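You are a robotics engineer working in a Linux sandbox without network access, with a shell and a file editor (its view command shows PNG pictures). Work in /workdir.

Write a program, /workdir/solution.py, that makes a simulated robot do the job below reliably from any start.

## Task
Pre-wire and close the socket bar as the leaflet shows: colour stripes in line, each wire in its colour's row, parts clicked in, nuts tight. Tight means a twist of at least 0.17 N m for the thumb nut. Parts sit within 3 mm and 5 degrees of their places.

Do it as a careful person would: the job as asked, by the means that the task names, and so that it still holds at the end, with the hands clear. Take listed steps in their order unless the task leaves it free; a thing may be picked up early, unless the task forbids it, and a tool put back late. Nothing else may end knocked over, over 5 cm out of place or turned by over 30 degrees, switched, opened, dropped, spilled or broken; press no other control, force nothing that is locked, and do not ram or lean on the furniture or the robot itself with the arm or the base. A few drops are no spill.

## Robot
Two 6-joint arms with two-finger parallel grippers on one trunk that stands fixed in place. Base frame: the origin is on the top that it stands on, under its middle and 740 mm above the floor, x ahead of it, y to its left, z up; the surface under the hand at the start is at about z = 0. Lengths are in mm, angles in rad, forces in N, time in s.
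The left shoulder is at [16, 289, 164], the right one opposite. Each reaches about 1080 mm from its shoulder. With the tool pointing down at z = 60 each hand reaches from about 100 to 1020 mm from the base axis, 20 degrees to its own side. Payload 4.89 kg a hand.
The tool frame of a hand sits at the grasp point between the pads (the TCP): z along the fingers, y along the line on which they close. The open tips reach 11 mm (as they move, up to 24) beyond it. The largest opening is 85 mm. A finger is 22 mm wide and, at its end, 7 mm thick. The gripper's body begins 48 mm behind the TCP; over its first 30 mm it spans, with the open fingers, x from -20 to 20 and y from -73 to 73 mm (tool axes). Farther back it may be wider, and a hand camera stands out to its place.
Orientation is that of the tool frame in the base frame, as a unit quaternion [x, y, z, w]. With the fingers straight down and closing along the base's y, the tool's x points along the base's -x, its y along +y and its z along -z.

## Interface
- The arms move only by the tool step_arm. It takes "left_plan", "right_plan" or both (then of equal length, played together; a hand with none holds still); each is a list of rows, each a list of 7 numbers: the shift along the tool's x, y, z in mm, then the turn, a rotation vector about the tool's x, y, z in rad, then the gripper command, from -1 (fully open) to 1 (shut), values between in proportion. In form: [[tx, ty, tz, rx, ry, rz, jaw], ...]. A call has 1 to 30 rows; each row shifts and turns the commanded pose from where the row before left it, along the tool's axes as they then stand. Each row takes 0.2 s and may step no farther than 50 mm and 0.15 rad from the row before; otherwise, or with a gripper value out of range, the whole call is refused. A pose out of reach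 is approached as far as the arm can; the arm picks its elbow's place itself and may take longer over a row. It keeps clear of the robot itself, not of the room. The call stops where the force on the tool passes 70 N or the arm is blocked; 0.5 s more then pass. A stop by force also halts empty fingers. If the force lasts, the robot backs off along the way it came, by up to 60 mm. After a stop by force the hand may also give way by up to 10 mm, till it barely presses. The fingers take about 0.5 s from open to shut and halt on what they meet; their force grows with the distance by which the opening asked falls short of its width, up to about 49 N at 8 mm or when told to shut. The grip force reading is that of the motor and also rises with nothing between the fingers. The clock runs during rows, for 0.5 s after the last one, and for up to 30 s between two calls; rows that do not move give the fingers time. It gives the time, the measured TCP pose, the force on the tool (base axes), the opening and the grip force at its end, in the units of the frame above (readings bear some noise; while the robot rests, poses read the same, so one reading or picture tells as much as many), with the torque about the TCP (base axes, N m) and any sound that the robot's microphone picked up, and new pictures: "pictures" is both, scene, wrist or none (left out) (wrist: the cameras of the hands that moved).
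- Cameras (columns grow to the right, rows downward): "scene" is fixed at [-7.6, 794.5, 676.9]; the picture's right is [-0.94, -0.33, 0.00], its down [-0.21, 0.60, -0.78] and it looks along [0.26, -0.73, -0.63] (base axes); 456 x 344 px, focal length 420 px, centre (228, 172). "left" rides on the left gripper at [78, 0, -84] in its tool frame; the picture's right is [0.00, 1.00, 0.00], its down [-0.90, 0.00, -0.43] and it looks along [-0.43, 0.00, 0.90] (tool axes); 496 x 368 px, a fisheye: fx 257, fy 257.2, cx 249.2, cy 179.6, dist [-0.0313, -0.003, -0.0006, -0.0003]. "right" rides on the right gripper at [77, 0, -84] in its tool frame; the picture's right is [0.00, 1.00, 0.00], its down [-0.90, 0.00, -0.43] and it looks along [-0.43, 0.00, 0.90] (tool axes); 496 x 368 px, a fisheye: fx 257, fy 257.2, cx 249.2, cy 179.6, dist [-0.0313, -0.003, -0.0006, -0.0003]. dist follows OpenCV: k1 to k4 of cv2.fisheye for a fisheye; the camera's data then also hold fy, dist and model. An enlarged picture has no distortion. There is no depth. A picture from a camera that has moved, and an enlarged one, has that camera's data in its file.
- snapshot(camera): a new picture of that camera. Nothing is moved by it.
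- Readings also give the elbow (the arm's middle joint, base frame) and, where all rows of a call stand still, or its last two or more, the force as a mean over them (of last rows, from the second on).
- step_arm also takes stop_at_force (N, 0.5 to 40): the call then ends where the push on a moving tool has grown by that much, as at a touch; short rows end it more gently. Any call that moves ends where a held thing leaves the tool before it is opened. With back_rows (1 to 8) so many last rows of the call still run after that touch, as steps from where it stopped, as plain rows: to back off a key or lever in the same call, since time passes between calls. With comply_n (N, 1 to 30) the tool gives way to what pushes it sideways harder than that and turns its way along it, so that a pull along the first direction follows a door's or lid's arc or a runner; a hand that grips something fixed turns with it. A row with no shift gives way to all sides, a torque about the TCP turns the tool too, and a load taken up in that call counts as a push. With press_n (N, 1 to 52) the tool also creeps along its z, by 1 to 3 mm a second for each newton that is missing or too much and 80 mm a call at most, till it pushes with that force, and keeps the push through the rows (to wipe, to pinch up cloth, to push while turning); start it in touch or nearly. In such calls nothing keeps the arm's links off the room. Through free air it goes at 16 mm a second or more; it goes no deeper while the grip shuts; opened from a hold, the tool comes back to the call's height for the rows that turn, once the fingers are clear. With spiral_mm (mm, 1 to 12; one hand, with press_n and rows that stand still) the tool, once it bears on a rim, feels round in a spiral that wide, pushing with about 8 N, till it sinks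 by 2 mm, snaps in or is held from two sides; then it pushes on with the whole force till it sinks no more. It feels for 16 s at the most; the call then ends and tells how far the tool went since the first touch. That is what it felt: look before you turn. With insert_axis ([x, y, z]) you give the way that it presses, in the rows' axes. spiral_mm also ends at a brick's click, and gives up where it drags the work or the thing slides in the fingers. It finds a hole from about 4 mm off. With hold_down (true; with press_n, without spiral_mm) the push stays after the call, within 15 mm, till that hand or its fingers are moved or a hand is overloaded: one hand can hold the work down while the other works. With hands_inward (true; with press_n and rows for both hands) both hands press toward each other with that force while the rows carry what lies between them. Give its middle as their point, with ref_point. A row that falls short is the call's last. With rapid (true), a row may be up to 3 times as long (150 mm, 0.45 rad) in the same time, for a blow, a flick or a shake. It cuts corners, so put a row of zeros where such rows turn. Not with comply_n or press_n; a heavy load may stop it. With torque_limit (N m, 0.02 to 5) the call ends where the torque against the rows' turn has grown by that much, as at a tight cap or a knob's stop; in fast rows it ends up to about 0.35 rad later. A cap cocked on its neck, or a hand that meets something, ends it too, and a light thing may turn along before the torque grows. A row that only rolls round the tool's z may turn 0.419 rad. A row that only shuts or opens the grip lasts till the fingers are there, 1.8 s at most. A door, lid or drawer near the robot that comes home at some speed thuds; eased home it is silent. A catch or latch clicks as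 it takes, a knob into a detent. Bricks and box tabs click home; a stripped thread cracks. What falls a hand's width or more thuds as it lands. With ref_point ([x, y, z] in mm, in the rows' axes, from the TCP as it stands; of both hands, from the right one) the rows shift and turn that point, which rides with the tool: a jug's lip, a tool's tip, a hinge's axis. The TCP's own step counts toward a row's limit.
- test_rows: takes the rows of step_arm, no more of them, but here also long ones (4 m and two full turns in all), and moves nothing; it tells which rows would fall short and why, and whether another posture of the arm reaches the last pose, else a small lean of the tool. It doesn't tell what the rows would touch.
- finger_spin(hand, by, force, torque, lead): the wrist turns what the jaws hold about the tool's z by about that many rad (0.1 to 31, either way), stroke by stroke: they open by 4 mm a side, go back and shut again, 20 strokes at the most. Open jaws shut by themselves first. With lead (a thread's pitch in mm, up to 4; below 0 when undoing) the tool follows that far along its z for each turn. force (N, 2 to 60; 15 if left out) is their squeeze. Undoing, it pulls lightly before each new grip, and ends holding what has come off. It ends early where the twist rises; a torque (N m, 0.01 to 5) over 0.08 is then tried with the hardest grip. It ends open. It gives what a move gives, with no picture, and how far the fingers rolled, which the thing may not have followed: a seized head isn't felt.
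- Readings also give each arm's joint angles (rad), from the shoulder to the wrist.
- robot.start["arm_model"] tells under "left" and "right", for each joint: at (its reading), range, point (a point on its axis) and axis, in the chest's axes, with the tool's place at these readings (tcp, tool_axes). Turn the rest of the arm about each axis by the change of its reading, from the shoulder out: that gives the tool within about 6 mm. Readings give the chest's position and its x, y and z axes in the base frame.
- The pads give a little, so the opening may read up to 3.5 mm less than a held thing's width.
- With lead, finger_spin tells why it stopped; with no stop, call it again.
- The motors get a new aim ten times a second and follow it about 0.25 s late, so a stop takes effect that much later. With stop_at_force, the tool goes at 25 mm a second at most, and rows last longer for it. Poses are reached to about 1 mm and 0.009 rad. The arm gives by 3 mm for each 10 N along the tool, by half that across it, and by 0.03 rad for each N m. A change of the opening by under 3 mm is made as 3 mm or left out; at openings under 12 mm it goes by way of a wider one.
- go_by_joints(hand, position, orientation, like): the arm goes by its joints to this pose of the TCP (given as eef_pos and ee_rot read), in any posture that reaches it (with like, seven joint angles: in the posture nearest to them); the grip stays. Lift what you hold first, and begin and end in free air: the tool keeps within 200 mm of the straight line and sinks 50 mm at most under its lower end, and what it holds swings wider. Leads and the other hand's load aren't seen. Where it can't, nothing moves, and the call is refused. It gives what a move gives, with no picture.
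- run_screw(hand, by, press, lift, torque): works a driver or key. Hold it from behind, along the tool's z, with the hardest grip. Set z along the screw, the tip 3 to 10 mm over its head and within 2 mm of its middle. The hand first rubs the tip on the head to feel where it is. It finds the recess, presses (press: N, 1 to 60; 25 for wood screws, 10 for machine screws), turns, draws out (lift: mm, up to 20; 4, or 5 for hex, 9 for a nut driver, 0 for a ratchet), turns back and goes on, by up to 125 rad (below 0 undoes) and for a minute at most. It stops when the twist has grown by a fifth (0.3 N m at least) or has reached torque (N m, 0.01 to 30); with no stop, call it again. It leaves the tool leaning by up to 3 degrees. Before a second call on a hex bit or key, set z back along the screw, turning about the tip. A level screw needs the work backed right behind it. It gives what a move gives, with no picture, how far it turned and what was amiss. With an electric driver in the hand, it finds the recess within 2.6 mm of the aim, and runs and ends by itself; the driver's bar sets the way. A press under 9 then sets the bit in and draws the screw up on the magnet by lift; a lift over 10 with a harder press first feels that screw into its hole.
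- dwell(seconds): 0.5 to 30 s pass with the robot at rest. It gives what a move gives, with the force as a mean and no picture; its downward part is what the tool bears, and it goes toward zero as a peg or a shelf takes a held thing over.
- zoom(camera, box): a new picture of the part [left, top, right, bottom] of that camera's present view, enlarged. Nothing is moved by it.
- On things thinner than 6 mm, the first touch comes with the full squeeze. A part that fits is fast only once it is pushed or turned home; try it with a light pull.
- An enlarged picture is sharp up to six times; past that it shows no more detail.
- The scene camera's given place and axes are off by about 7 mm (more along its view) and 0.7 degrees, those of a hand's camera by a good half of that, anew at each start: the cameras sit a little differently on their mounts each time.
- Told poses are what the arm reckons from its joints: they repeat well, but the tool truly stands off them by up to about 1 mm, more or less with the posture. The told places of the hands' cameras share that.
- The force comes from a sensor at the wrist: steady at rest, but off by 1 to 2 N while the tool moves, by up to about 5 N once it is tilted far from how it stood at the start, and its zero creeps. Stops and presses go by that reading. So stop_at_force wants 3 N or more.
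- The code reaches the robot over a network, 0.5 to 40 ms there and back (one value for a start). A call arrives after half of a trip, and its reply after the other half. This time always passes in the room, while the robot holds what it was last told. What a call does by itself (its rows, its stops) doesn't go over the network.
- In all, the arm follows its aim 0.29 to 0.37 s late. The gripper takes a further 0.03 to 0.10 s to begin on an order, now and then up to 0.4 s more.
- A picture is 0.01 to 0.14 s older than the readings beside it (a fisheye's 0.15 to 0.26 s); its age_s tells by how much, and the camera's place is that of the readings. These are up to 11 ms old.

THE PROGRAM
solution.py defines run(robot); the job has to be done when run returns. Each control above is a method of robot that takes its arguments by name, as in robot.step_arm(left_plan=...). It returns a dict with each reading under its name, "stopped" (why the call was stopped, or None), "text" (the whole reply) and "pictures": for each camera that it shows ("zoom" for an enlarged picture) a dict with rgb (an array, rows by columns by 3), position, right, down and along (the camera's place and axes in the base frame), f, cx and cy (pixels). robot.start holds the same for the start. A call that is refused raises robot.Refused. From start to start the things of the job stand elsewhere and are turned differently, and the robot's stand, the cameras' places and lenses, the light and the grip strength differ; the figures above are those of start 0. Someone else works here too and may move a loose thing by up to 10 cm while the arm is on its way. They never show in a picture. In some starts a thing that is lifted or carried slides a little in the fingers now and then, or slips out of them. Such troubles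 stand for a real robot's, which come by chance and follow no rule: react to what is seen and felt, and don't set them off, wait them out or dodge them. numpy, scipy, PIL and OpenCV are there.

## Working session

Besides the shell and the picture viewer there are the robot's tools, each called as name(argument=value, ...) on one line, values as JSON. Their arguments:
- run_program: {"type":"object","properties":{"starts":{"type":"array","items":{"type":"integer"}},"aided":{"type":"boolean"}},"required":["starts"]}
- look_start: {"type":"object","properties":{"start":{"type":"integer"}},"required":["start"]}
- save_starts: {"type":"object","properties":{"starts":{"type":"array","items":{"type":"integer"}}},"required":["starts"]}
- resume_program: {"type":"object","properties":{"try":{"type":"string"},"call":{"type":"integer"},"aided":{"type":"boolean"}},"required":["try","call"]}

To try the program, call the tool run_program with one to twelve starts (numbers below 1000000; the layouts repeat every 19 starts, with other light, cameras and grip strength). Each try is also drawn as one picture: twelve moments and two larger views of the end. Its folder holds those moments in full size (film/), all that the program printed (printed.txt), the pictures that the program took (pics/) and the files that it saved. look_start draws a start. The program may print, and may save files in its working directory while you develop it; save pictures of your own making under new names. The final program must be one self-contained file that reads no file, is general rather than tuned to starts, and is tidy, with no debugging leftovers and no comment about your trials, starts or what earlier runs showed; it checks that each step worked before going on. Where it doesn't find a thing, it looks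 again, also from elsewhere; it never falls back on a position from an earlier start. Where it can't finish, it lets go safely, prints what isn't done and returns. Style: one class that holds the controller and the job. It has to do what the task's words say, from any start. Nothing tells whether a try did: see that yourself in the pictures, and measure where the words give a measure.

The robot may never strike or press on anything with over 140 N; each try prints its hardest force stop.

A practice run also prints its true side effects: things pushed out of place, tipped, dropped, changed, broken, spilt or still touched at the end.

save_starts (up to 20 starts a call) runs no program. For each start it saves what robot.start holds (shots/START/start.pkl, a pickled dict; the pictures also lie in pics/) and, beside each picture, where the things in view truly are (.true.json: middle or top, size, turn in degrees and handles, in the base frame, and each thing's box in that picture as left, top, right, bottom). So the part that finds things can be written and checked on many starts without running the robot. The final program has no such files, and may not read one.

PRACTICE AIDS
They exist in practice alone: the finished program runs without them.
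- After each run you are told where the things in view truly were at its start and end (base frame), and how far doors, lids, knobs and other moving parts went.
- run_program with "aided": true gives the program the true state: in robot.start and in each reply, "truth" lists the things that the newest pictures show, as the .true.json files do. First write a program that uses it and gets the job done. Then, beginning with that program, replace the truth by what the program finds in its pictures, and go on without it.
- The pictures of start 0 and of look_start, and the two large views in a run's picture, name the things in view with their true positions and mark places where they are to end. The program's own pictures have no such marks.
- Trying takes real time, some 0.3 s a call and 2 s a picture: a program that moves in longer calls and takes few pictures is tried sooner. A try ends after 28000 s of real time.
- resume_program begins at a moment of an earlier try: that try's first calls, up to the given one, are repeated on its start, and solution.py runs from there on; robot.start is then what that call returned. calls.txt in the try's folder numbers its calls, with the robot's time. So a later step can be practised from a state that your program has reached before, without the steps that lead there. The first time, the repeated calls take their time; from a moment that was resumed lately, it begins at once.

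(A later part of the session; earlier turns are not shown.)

```bash
cd /workdir && cat src/d_look.py src/e_plan.py
```

```text
    # ------------------------------------------------------------ finding things

    def find_bar(self):
        for y in (100, -100, 300, -300):
            point = np.array([300, y, PLATE_TOP])
            self.face(point, 400)
            self.bar = find_plate(self.zoom(point, 220), point, 280)
            if self.bar is not None:
                return
        raise Failed("the frame was not found")

    def calibrate(self):
        """Finds the camera's true place on the hand, and the bar's, from views of the patches."""
        hand, sightings = self.hand, []
        middle = self.bar @ shift(PATCH_X)
        point, yaw = middle[:3, 3], yaw_of(middle)
        twist = self.bearing(hand, point) - yaw
        for turn, pitch, span, aside in sorted(CALIBRATION_VIEWS, key=lambda v: wrap(v[0] - twist)):
            target = transform(middle @ upright((0, 0, 0), turn), (0, aside, 0))
            self.face(target, span, yaw + turn, pitch, above=0)
            view = self.zoom(point, 45)
            for guess in find_stripes(view, middle, 45, 0.5):
                plate, share = fit([view], PATCHES, guess @ shift(-PATCH_X), LEVEL)
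                if share > 0.8:
                    sightings.append((view, find_edges(view, PATCHES.outline, plate, 0.5)))
        if len(sightings) < 5:
            raise Failed(f"the {hand} camera could not be calibrated")

        def unpack(values):
            return (self.told_mount[hand] @ pose(values[:3], values[3:6]),
                    middle @ upright(values[6:9], values[9]) @ shift(-PATCH_X))

        def misses(values):
            mount, bar = unpack(values)
            return np.concatenate([150 * values[3:6]] + [
                edges[2] * edge_errors({**view, "pose": view["tool"] @ mount}, PATCHES.outline, bar, edges)
                for view, edges in sightings])

        values = least_squares(misses, np.zeros(10), x_scale="jac").x
        result = least_squares(misses, values, loss="soft_l1", f_scale=0.5, x_scale="jac")
        self.mount[hand], self.bar = unpack(result.x)
        self.say('cal', hand, len(sightings), result.x[:6] * [1,1,1,57,57,57], np.std(result.fun), self.bar)

    def on_bench(self, point):
        """Whether a point lies on the work board or near it, and not on the robot."""
        apart = min(norm(point[:2] - base) for base in (*self.base.values(), (0, 0)))
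        return apart > 100 and least_gap(MAT[None], transform(inv(self.bar), [point])) < 210

    def note(self, sightings):
        """Adds what wide views, each with its aim and radius, show to the known loose parts."""
        for finder, (view, point, radius) in product((find_cover, find_modules, find_black_parts), sightings):
            for part in finder(view, shift(*point[:2], self.bar[2, 3] + MAT_TOP), 1.25 * radius):
                ray = part.pose[:3, 3] - view["pose"][:3, 3]
                drop = min(0, floor_at(self.bar, part.middle)[2] - self.bar[2, 3] - MAT_TOP)
                part.pose = shift(*(ray * drop / ray[2])) @ part.pose
                known = [(frame, each[None]) for frame, each in self.solids()[4:]]
                room = min(least_gap(each, transform(inv(frame), [part.middle])) for frame, each in known)
                if room > 8 and self.on_bench(part.middle) and in_sight(view, part.middle[None], known).all():
                    self.loose.append(part)
                    self.say('noted', part.kind.name, part.pose)

    def survey_rack(self):
        """Finds the wires in the rack anew."""
        point, views = transform(self.bar, (*RACK.mean(0)[:2], 15)), []
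        for turn in (-2.4, 2.4):
            self.face(point, 300, yaw_of(self.bar) + turn, pitch=-0.35, above=0.1)
            views.append(self.zoom(point, 115))
        wires = sorted(find_standing_wires(views, self.bar), key=lambda part: distance(part.pose, self.bar))
        self.loose = wires + [part for part in self.loose if not part.racked]
        for part in wires: self.say('wire', part.kind.name, inv(self.bar) @ part.pose)

    def survey(self):
        """Finds all loose parts anew that stand upright."""
        sightings, self.loose = [], []
        self.take_over("right")
        for x in SURVEY_X:
            point = transform(self.bar, (x, -45, 0))
            self.face(point, 410, pitch=0.2)
            sightings.append((self.zoom(point, 200), point, 200))
        if not any(part.kind is TAILS["blue"] for part in self.fitted):
            self.survey_rack()
        self.note(sightings)
        self.loose.sort(key=lambda part: distance(part.pose, self.bar))

    def striped(self):
        """The poses of the known faces that bear stripes or patches."""
        return ([self.bar @ shift(PATCH_X)] + [part.pose for part in self.loose if part.kind in MODULES] +
                [self.bar @ part.pose for part in self.fitted if part.kind in MODULES])

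    def is_new(self, top):
        return all(distance(top, known) > 22 for known in self.striped())

    def known_solids(self, kind):
        """The known solids, a little enlarged, that have a kind's shade on them, and the others."""
        parts = self.loose + [Part(part.kind, self.bar @ part.pose) for part in self.fitted]
        alike = [(self.bar @ LEAFLET[0], LEAFLET[1])]
        alike += [(part.pose, part.kind.extent) for part in parts if part.kind.shade == kind.shade]
        if kind.is_wire:
            alike += [(frame @ shift(y=ROWS[kind.shade]), box(7, 3.5, 0)) for frame in self.striped()]
        elif kind.shade == "black" and not self.lids():
            alike.append((self.bar, FRAME))
        others = [] if kind.is_wire else self.solids()[2:]
        return [[(frame, each + box(2.5, 2.5, 2.5)) for frame, each in solids] for solids in (alike, others)]

    def views_around(self, point, radius):
        for turn in (-2.1, 0, 2.1):
            self.face(point, 175 + radius, self.bearing(self.hand, point) + turn, pitch=-0.25, above=0.1)
            yield self.zoom(point, radius)

    def examine(self, kind, point):
        """Measures a part that may lie in any way near a point, from three sides; None if there is none."""
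        views = list(self.views_around(point, norm(np.ptp(kind.extent, axis=0)) / 2 + 25))
        tops = list(filter(self.is_new, find_module_tops(views, kind, point))) if kind in MODULES else []
        for top in tops[:3]:
            found, share = refine(views, kind, top, 5.0)
            if share > 0.8:
                self.say('examine', kind.name, found, 'misfit', -1, 'share', share, 'from', point)
                return Part(kind, found, views)
        rough, misfit = search_pose(misfit_of(views, kind, *self.known_solids(kind)), kind, point)
        found, share = settle_pose(views, kind, rough)
        self.say('examine', kind.name, found, 'misfit', misfit, 'share', share, 'from', point)
        return Part(kind, found, views) if misfit < 0.55 and (share > 0.5 or kind in MODULES) else None

    def look_around(self, kind, point, turn):
        """Adds a part of a kind to the loose ones if a wide view around a point leads to one."""
        self.take_over(self.hand_for(point))
        self.face(point, 340, self.bearing(self.hand, point) + turn, pitch=0.3, above=0.15)
        view, height = self.zoom(point, 150), point[2] + np.ptp(kind.extent, axis=0).min() / 2
        places = [part.middle for part in find_modules(view, shift(*point), 180)
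                  if part.kind is kind and self.is_new(part.pose)]
        places += [point_at(view, patch.mean(0), height) for patch in find_strays(view, kind, *self.known_solids(kind))]
        places = [place for i, place in enumerate(places)
                  if self.on_bench(place) and all(norm(place - other) > 25 for other in places[:i])]
        self.say('strays', *places)
        for place in places[:3]:
            part = self.examine(kind, place)
            if part:
                self.loose.append(part)
                return True
        return False

    def choose(self, kind):
        """The loose part of a kind that was met last. Looks for one that is lost, and all over the
        board if none is known."""
        def known():
            return [part for part in self.loose if part.kind is kind]

        lost, self.lost = self.lost, None
        if lost is not None:
            any(self.look_around(kind, floor_at(self.bar, lost), turn) for turn in (0, 2, -2))
        if not known():
            self.survey()
        for turn, y, x in product((0, 2), (-45, 120), SURVEY_X):
            if known():
                return known()[-1]
            self.look_around(kind, transform(self.bar, (x, y, MAT_TOP)), turn)
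        raise Failed(f"no {kind.name} is in sight")

    def close_up(self, kind, frame, spare=0.0):
        centre, radius = kind.focus
        return self.zoom(transform(frame, centre), radius + spare)

    def miss(self, part):
        """Gives up a part's place, so that it is looked for afresh."""
        self.loose.remove(part)
        if part.racked:
            self.survey_rack()
        else:
            self.lost = part.middle
        raise Retry(f"the {part.kind.name} is not where it was")

    def inspect(self, part, heading):
        """Measures a loose part: if it stands upright, from beside the heading of its grip."""
        kind, point = part.kind, transform(part.pose, part.kind.focus[0])
        if heading is None:
            self.take_over(self.hand_for(point))
        likely = None
        if tilt_of(part.pose) < 0.2:
            yaw = self.bearing(self.hand, point)
            if heading is not None:
                yaw = heading - 1.3 * np.sign(wrap(heading - yaw))
            self.face(point, 215, yaw, pitch=0.0, above=0.1)
            views = [self.close_up(kind, part.pose, 5)]
            found, share = best_fit(lambda guess: refine(views, kind, guess, level=True), beside(part.pose, 4))
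            self.say('inspect', kind.name, found, share, 'd', distance(found, part.pose))
            if share > (0.65 if part.racked else 0.8):
                part.pose, part.views = found, views
                return
            likely = Part(kind, found, views) if share > 0.65 else None
        self.loose.remove(part)
        examined = None if part.racked else self.examine(kind, part.middle) or likely
        self.loose.append(part)
        if examined is None:
            self.miss(part)
        part.pose, part.views = examined.pose, examined.views

    def locate(self, part):
        """Makes sure from close above that a part is still there, and refines its pose."""
        kind = part.kind
        view = self.close_up(kind, part.pose, 3)
        guesses = leaning(part.pose, 0.04) if part.racked else [part.pose]
        found = best_fit(lambda guess: refine([view, *part.views], kind, guess, 2.0), guesses)[0]
        share = fit([view], kind.shape, found, (0.3, 0.3, 0.3, 0, 0, 0), (0.6,))[1]
        hull = transform(part.pose, kind.hull)
        misfit = misfit_of([view], kind)(hull[None, in_sight(view, hull)])[0, 0] if in_sight(view, hull).any() else 0
        self.say('locate', kind.name, found, share, 'd', distance(found, part.pose), 'misfit', misfit)
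        if share > 0.5:
            part.pose = found
        elif misfit > 0.5:
            self.miss(part)

    def seat_view(self, kind, seat):
        """A view of what lies around a part's seat, past the held part."""
        view = self.zoom(transform(self.bar, (*seat[:2, 3], 50 if kind in (BUSH, NUT) else 10)), kind.surround)
        view["solids"].append((view["tool"] @ self.held.pose, self.held.kind.extent[None] + box(1, 1, 1)))
        return view

    def sight_bar(self, kind, seat, views):
        """Measures the bar anew around a part's seat. A nut has to meet its stud, the bush the tails."""
        shown = [part for part in self.fitted if part.kind is COVER]
        outlines = [] if shown else [STUDS.outline, PATCHES.outline]
        shown = shown or [part for part in self.fitted if part.kind in MODULES]
        outline = np.vstack(outlines + [moved(part.kind.shape.outline, part.pose) for part in shown])
        spot = shift(*seat[:2, 3], shown[0].pose[2, 3] if shown else 0)
        body = np.array([part.kind.extent + part.pose[:3, 3] - (0, 0, 1.5 * (part in shown))
                         for part in self.fitted] + [FRAME - (0, 0, 1)])
        shape = Shape(outline[norm(outline[:, :2] - spot[:2, 3], axis=1) < kind.surround], body)
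        slack = (3, 3, 0.1 + 0.7 * (len(views) > 1), 0, 0, 0.003)
        bar, share = best_fit(lambda guess: fit(views, shape, guess, slack, (2.5, 1.2, 0.6), spot),
                              beside(self.bar, 3.5))
        self.say('bar', inv(self.bar @ spot) @ bar @ spot, share)
        if share > 0.5:
            self.bar = bar
        if kind in (NUT, BUSH):
            guide = STUDS if kind is NUT else TAIL_ENDS
            bar, share = fit(views, guide, self.bar, (1, 1, 0, 0, 0, 0), (1.5, 1.0, 0.5))
            self.say('guide', inv(self.bar @ spot) @ bar @ spot, share)
            self.bar = bar

    def sight_held(self):
        """Measures how the held part sits between the fingers. It may have slid, which a plain tail doesn't
        show, and a link that is held by its two legs may have twisted."""
        kind, guess = self.held.kind, self.tool() @ self.held.pose
        view = self.close_up(kind, guess, 4)
        pads = pointing_down(transform(view["tool"], (0, 0, 18)), heading_of(view["tool"]))
        twists = (0.15, -0.15, 0.3, -0.3, 0.45, -0.45) if kind.is_wire and self.width() > 2 * HOLE_X else ()
        slides = () if kind in TAILS.values() else (3, 6, 9, 12, -3, -6)
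        guesses = [guess @ upright((0, 0, 0), twist) for twist in (0, *twists)]
        guesses += [shift(z=-slide) @ guess for slide in slides]
        slack = (0.4 if kind.is_wire else 1.0, 0.5, 2.5 if slides else 0.3, 0.005,
                 0.15 if self.grip.shallow else 0.01 if slides else 0.015, 0.03 if twists else 0.01)
        found, share = best_fit(lambda each: fit([view], kind.shape, each, slack, (1.8, 1.0, 0.6), inv(each) @ pads),
                                guesses, 0.9 if twists else 0.82)
        self.say('held', inv(pads) @ found @ inv(guess) @ pads, share)
        if share > 0.55:
            self.held.pose = inv(view["tool"]) @ found

    # ------------------------------------------------------------ planning

    def free_spot(self, but=None):
        """The point of the mat, in the bar's frame, that has the most room around it."""
        solids = [(inv(frame) @ self.bar, each[None]) for frame, each in self.solids(but)[2:]]

        def merit(point):
            room = min(least_gap(each, transform(frame, [point])) for frame, each in solids)
            return room - 0.05 * abs(transform(self.bar, point)[1])

        return max(product(range(-320, 340, 20), range(-140, 40, 20), [MAT_TOP]), key=merit)

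    def grip_costs(self, kind, place, obstacles, seated=False, roll=0.0):
        """How awkward each pair of hand and grip is that can hold a part at a pose. A wire need only
        be held half way into the rack."""
        costs, rise = {}, 6 if Part(kind, place).racked else 1.5
        for grip in kind.grips:
            tool = place @ grip.rolled(roll)
            lean = np.pi - tilt_of(tool)
            if lean > 1.1 or (seated and not grip.firm):
                continue
            room = gripper_boxes(grip.width + FINGER_ROOM, grip.width)
            gap = obstacles.gap(shift(z=rise * grip.shallow) @ tool, room)
            for hand in HANDS if gap > 0.3 else ():
                spare = min(self.spare_reach(hand, shift(z=z) @ tool) for z in (0, PICK_HOVER))
                if spare > -15:
                    costs[hand, grip] = (grip.cost / 2 + (20 if seated else 4) * lean + 0.5 * max(0, 4 - gap) +
                                         0.1 * max(0, 8 - gap) + 0.1 * max(0, 15 - spare) + 3 * (spare < 0) +
                                         0.1 * self.twist(hand, tool) + 0.7 * (hand != self.hand))
        return costs

    def moves(self, part, seat):
        """The ways to move a part on, cheapest first: cost, hand, grip, its roll, goal in the bar's frame,
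        and whether that is the seat. Where no grip suits both ends well, the part goes by way of the mat
        or the rack."""
        kind, obstacles = part.kind, Obstacles(self.solids(part))
        here = [(key, roll, cost + 10 * abs(roll) + 3 * part.tried.count(key[1]))
                for roll in (ROLLS if kind in MODULES else (0,))
                for key, cost in self.grip_costs(kind, part.pose, obstacles, roll=roll).items()]

        def ranked(goals):
            options = []
            for key, roll, cost in here:
                ends = [(cost + costs[key], *key, roll, goal, last) for goal, last, costs in goals
                        if key in costs and not (roll and last)]
                options += sorted(ends, key=lambda option: option[0])[:2]
            return sorted(options, key=lambda option: option[0])

        goals = seats = [(goal, True, self.grip_costs(kind, self.bar @ goal, obstacles, True))
                         for goal in kind.equal_poses(seat)]
        yield from (option for option in ranked(seats)[:12] if option[0] < 10)
        spot = self.free_spot(part)
        places = [kind.resting(spot, yaw, rest) for rest in kind.rests for yaw in ALONG + ACROSS]
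        for slot in [slot for slot in self.slots if slot.kind.turns == kind.turns and kind.is_wire][-3:]:
            places += kind.equal_poses(slot.pose)
        stages = [(place, self.grip_costs(kind, self.bar @ place, obstacles)) for place in places]
        for _ in range(3):
            onward = [min((costs[key] + cost for _, _, after in goals for key, cost in after.items() if key in costs),
                          default=np.inf) for _, costs in stages]
            goals = seats + [(place, False, {key: cost + rest + 3 for key, cost in costs.items()})
                             for (place, costs), rest in zip(stages, onward) if rest < np.inf]
        yield from sorted(ranked(goals)[:200], key=lambda option: option[0] + 3 * (option[1] != self.hand))

    def plan(self, part, seat):
        """Grip, roll, goal and finality of the best move that an arm can make, with that arm brought out."""
        reached = {}
        for cost, hand, grip, roll, goal, last in self.moves(part, seat):
            tool = part.pose @ grip.rolled(roll)
            if (hand, grip, roll) not in reached:
                self.take_over(hand)
                self.opening[hand] = grip.width + FINGER_ROOM
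                reached[hand, grip, roll] = self.within_reach(tool, hover=PICK_HOVER)
            if reached[hand, grip, roll]:
                self.take_over(hand)
                if self.within_reach(tool, self.bar @ goal @ grip.tool, hover=PICK_HOVER):
                    self.say('plan', part.kind.name, hand, 'last', last, 'cost', cost, 'w', grip.width, 'lean', np.pi - tilt_of(tool), np.pi - tilt_of(goal @ grip.tool), 'roll', roll, grip.tool[:3, 3], goal)
                    return grip, roll, goal, last
        return None
```

```bash
cd /workdir && cat src/c_ctrl.py
```

```text
# ---------------------------------------------------------------- the controller

class Failed(Exception):
    """The job can't be finished."""


class Retry(Exception):
    """A step went wrong in a way that a fresh look may mend."""


class SocketBarJob:
    """One hand works at a time. Loose parts are kept in the base frame, fitted ones in the bar's
    frame, as are the slots that wires have left in the rack, and the held one in the tool's; lost is
    the point at which a part went missing, latched the number of clicks heard less that of pops."""

    def __init__(self, robot):
        self.robot = robot
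        self.state = robot.start
        self.aim = {hand: self.tool(hand) for hand in HANDS}
        self.opening = {hand: self.state[f"{hand}_opening"] for hand in HANDS}
        self.lens = {hand: dict(robot.start["pictures"][hand]) for hand in HANDS}
        self.picture_size = {h: np.array(self.lens[h].pop("rgb").shape[1::-1]) for h in HANDS}
        self.told_mount = {h: inv(self.tool(h)) @ camera_pose(self.lens[h]) for h in HANDS}
        self.mount = dict(self.told_mount)
        self.base = {h: np.array(robot.start["arm_model"][h]["point"][0][:2]) for h in HANDS}
        self.hand = self.bar = self.held = self.grip = self.lost = None
        self.loose, self.fitted, self.slots = [], [], []
        self.clicked, self.latched = False, 0

    # ------------------------------------------------------------ motion

    def tool(self, hand=None):
        hand = hand or self.hand
        turn = Rotation.from_quat(self.state[f"{hand}_ee_rot"]).as_rotvec()
        return pose(self.state[f"{hand}_eef_pos"], turn)

    def width(self):
        return self.state[f"{self.hand}_opening"]

    def force(self):
        return np.array(self.state[f"{self.hand}_ft_force"])

    def take_in(self, reply):
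        """Keeps the readings of a reply and counts its sounds."""
        self.state, heard = reply, reply["text"].partition("heard")[2].partition("\n")[0]
        clicks = heard.count("snap") + heard.count("click")
        self.clicked |= clicks > 0
        self.latched += clicks - heard.count("pop")

    def rows(self, path, step, turn):
        """Rows that lead the commanded pose straight through the poses of path."""
        jaw = float(np.clip(1 - self.opening[self.hand] / 42.5, -1, 1))
        poses = interpolate(self.aim[self.hand], path, step, turn)
        steps = [inv(here) @ there for here, there in zip(poses, poses[1:])]
        return [[*each[:3, 3].tolist(), *rotvec_of(each).tolist(), jaw] for each in steps]

    def move(self, *path, opening=None, step=45.0, turn=0.14, rest=0, **options):
        """Runs through path and returns why the arm was stopped, or None."""
        hand = self.hand
        if opening is not None:
            self.opening[hand] = opening
        path = path or (self.aim[hand],)
        rows = self.rows([*path] + [path[-1]] * rest, step, turn)
        for first in range(0, len(rows), 30):
            self.take_in(self.robot.step_arm(**{f"{hand}_plan": rows[first:first + 30]}, **options))
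            stopped = self.state["stopped"] or ("out of reach" if "out of reach" in self.state["text"] else None)
            if stopped:
                break
        pressed = "press_n" in options
        if not (stopped or pressed) and distance(self.tool(), path[-1]) > 8 + norm(self.force()) / 2:
            stopped = "out of reach"
        self.aim[hand] = self.tool() if stopped == "out of reach" else self.reckon_aim(path[-1], pressed, rest)
        if self.held:
            self.check_hold(stopped)
        return stopped

    def check_hold(self, stopped):
        name = self.held.kind.name
        if "left the tool" in str(stopped) or self.width() < 1.2:
            self.lost, self.held = transform(self.tool(), self.held.middle), None
            raise Retry(f"the {name} slipped out of the fingers")
        if abs(self.width() - self.grip.width) > 4:
            self.grip = replace(self.grip, width=self.width())
            raise Retry(f"the {name} has turned in the fingers")

    def reckon_aim(self, goal, pressed, rested):
        """The commanded pose after a move. After a rest in free air it is drawn toward the measured
        one, so that the next move makes up for the arm's error at the tip of the tool or its load."""
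        tool = self.tool()
        if "now the measured one" in self.state["text"]:
            return tool
        if pressed or self.state["stopped"]:
            aim = pose(rotvec=-TURN_GIVE * np.array(self.state[f"{self.hand}_moment"])) @ tool if pressed else goal
            return shift(*(tool - aim)[:3, 3]) @ shift(z=-self.force()[2] / STIFFNESS) @ aim
        tip = shift(*(self.held.pose[:3, 3] if self.held else (0, 0, 20)))
        error, share = inv(goal @ tip) @ tool @ tip, 0.7 * bool(rested)
        return goal @ tip @ pose(share * error[:3, 3], share * rotvec_of(error)) @ inv(tip)

    def bearing(self, hand, position):
        """Direction in which the arm points with its tool at a position."""
        x, y = position[:2] - self.base[hand]
        return np.arctan2(y, x) - SIDE[hand] * np.arcsin(min(1, WRIST_OFFSET / np.hypot(x, y)))

    def twist(self, hand, tool):
        return abs(wrap(heading_of(tool) - self.bearing(hand, tool[:3, 3])))

    def forearm_end(self, hand, tool):
        wrist = transform(tool, (0, 0, -260))
        arm = upright(wrist, self.bearing(hand, wrist))
        outward, upward = 100 * unit((tool[:3, 2] @ arm[:3, :3])[::2])
        return transform(arm, (upward, -SIDE[hand] * WRIST_OFFSET, -outward))

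    def spare_reach(self, hand, tool):
        """By how much, roughly, a tool pose lies within the arm's range, with the arm clear of the rest
        of the robot, the work and the leaflet."""
        wrist, heel = transform(tool, [(0, 0, -260), (0, 0, -140)]) - (*self.base[hand], 0)
        rim = transform(tool, [(0, 0, -140), (100, 0, -100), (-50, 0, -100), (0, 73, -60), (0, -73, -60),
                               (0, 50, 0), (0, -50, 0), *product((11, -11), (28, -28), [20])])
        apart, forearm = norm(rim[:, :2] - self.base[OTHER[hand]], axis=1), self.forearm_end(hand, tool)
        spare = min(arm_length(wrist[2]) - norm(wrist[:2]), norm(heel[:2]) - 235, norm(wrist[:2]) - 225,
                    815 + 0.4 * wrist[0] - SIDE[hand] * wrist[1], 150 * (2.95 - self.twist(hand, tool)),
                    apart.min() - 100, apart[0] - 45 - 0.4 * heel[2], forearm[2] - 140)
        if self.bar is None:
            return spare
        return min(spare, least_gap(LEAFLET[1][None], transform(inv(self.bar @ LEAFLET[0]), [forearm])) - 70)

    def solids(self, but=None):
        if self.bar is None:
            return [(shift(z=PLATE_TOP), TABLE)]
        mounted = FIXTURES + [(part.pose, part.kind.extent) for part in self.fitted]
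        return ([(self.bar @ frame, each) for frame, each in mounted] +
                [(part.pose, part.kind.extent) for part in self.loose if part is not but])

    def lids(self):
        """The fitted parts that hide the wires, as solids."""
        return [(self.bar @ part.pose, part.kind.extent[None] - box(2, 2, 2))
                for part in self.fitted if part.kind in (COVER, BUSH)]

    def clearance(self, obstacles, tool):
        """The least gap that the gripper and its load would have at a tool pose."""
        gap = obstacles.gap(tool, gripper_boxes(max(self.opening[self.hand], self.width())))
        if self.held:
            gap = min(gap, obstacles.gap(tool @ self.held.pose, self.held.kind.extent[None]))
        return gap

    def kept_in_range(self, tool):
        """A tool pose, moved level as far as it takes to keep off both bases and within the arm's length."""
        for hand, back, least in ((OTHER[self.hand], 0, 215), (self.hand, 140, 245), (self.hand, 260, 235)):
            *out, z = transform(tool, (0, 0, -back)) - (*self.base[hand], 0)
            most = arm_length(z) - 15 if back == 260 else np.inf
            tool = shift(*(unit(np.array(out)) * np.clip(norm(out), least, most) - out)) @ tool
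        return tool

    def route(self, start, goal, height):
        """Poses from start to goal by way of a height, round the arms' bases and within the wrist's turn."""
        ends = []
        for end in (start, goal):
            x, y, z = self.kept_in_range(shift(z=max(0, height - end[2, 3])) @ end)[:3, 3]
            bearing, yaw = self.bearing(self.hand, np.array([x, y])), heading_of(end)
            lean = rotvec_of(inv(pointing_down((0, 0, 0), yaw)) @ end)
            ends.append(np.r_[x, y, z, bearing + wrap(yaw - bearing), lean])
        return [self.kept_in_range(pointing_down(values[:3], values[3]) @ pose(rotvec=values[4:]))
                for values in np.linspace(*ends, 7)] + [goal]

    def within_reach(self, *tools, hover=0.0):
        """Whether the arm can go to these poses, to each from so far above it."""
        path, here = [], self.aim[self.hand]
        for tool in tools:
            above = shift(z=hover) @ tool
            path += self.route(here, above, 140)[::2] + [above, shift(z=hover / 2) @ tool, tool]
            here = above
        plan = {f"{self.hand}_plan": self.rows(path, 400, 1.5)[:30]}
        return "fall short" not in self.robot.test_rows(**plan)["text"]

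    def travel(self, goal, opening=None, exactly=True):
        """Goes to goal by the lowest route that is well clear of everything."""
        obstacles, start, lowest = Obstacles(self.solids()), self.aim[self.hand], 140
        if opening is not None:
            self.opening[self.hand] = opening
        if self.held:
            load = transform(self.held.pose, corners([self.held.kind.extent]))
            lowest = CARRY_HEIGHT + max(24, load[:, 2].max())
        routes = []
        for height in np.arange(lowest, 330, 15):
            path = self.route(start, goal, height)
            gaps = [self.clearance(obstacles, tool) for tool in interpolate(start, path, 15, 0.2)
                    if min(distance(tool, start), distance(tool, goal)) > 20]
            routes.append((min([12, *gaps]) - 0.01 * height, path))
            if min([12, *gaps]) == 12:
                break
        path = max(routes, key=lambda route: route[0])[1]
        stopped = self.move(*path, step=30 if self.held else 45, rest=2)
        if stopped and (exactly or self.state["stopped"]):
            raise Retry("the arm was stopped on its way")

    def swing(self, bearing):
        """Folds the arm and turns it about its base."""
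        hand = self.hand
        here = self.bearing(hand, self.aim[hand][:3, 3])
        folded = pointing_down((220, WRIST_OFFSET * SIDE[hand], 350))
        path = [upright((*self.base[hand], 0), b) @ folded for b in np.linspace(here, bearing, 6)]
        self.move(*self.route(self.aim[hand], path[0], 200), *path[1:], opening=85)

    def take_over(self, hand):
        """Tucks the other arm away behind the bench and brings this one out."""
        if self.hand != hand:
            self.hand = OTHER[hand]
            self.swing(1.5 * SIDE[self.hand])
            self.hand = hand
            self.swing(-0.1 * SIDE[hand])

    def hand_for(self, point):
        """The hand that can best go round a point."""
        return min(HANDS, key=lambda hand: abs(norm(point[:2] - self.base[hand]) - 520) + 120 * (hand != self.hand))

    # ------------------------------------------------------------ pictures

    def zoom(self, point, radius):
        """An enlarged view of a ball around a point."""
        hand = self.hand
        lens = {**self.lens[hand], "pose": self.tool() @ self.mount[hand]}
        size = self.picture_size[hand]
        half = np.clip(radius / pixel_size(lens, point), 20, 170)
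        middle = np.clip(project(lens, point), half, size - half)
        frame = [int(round(v)) for v in (*(middle - half), *(middle + half))]
        picture = self.robot.zoom(camera=hand, box=frame)["pictures"]["zoom"]
        tool = camera_pose(picture) @ inv(self.told_mount[hand])
        fingers = gripper_boxes(self.width())[:9] + box(0.5, 0.5, 0.5)
        return {**picture, "hand": hand, "point": point, "tool": tool, "pose": tool @ self.mount[hand],
                "solids": [(tool, fingers), *self.lids()]}

    def face(self, point, span, yaw=None, pitch=0.1, above=0.2):
        """Sets the camera on a point span away, as nearly with that yaw and pitch as the arm can.

        The point then lies so far above the picture's middle, clear of the fingers.
        """
        yaw = self.bearing(self.hand, point) if yaw is None else yaw
        obstacles = Obstacles(self.solids())

        def viewpoint(turn, tip):
            tool = pointing_down((0, 0, 0), yaw + turn, pitch + tip)
            return shift(*(point - transform(tool @ self.mount[self.hand], (0, -above * span, span)))) @ tool

        def cost(option):
            tool = viewpoint(*option)
            hidden = any(hidden_by(*lid, (tool @ self.mount[self.hand])[:3, 3], [point]) for lid in self.lids())
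            return (abs(option[0]) + 2 * abs(option[1]) + max(0, 10 - self.spare_reach(self.hand, tool)) +
                    max(0, 15 - self.clearance(obstacles, tool)) + 1.5 * hidden)

        options = sorted(product(np.arange(-12, 13) * 0.25, np.arange(-6, 5) * 0.1), key=cost)
        tools = [viewpoint(*option) for option in options[:24:2]]
        self.travel(next(filter(self.within_reach, tools), tools[0]), exactly=False)
```

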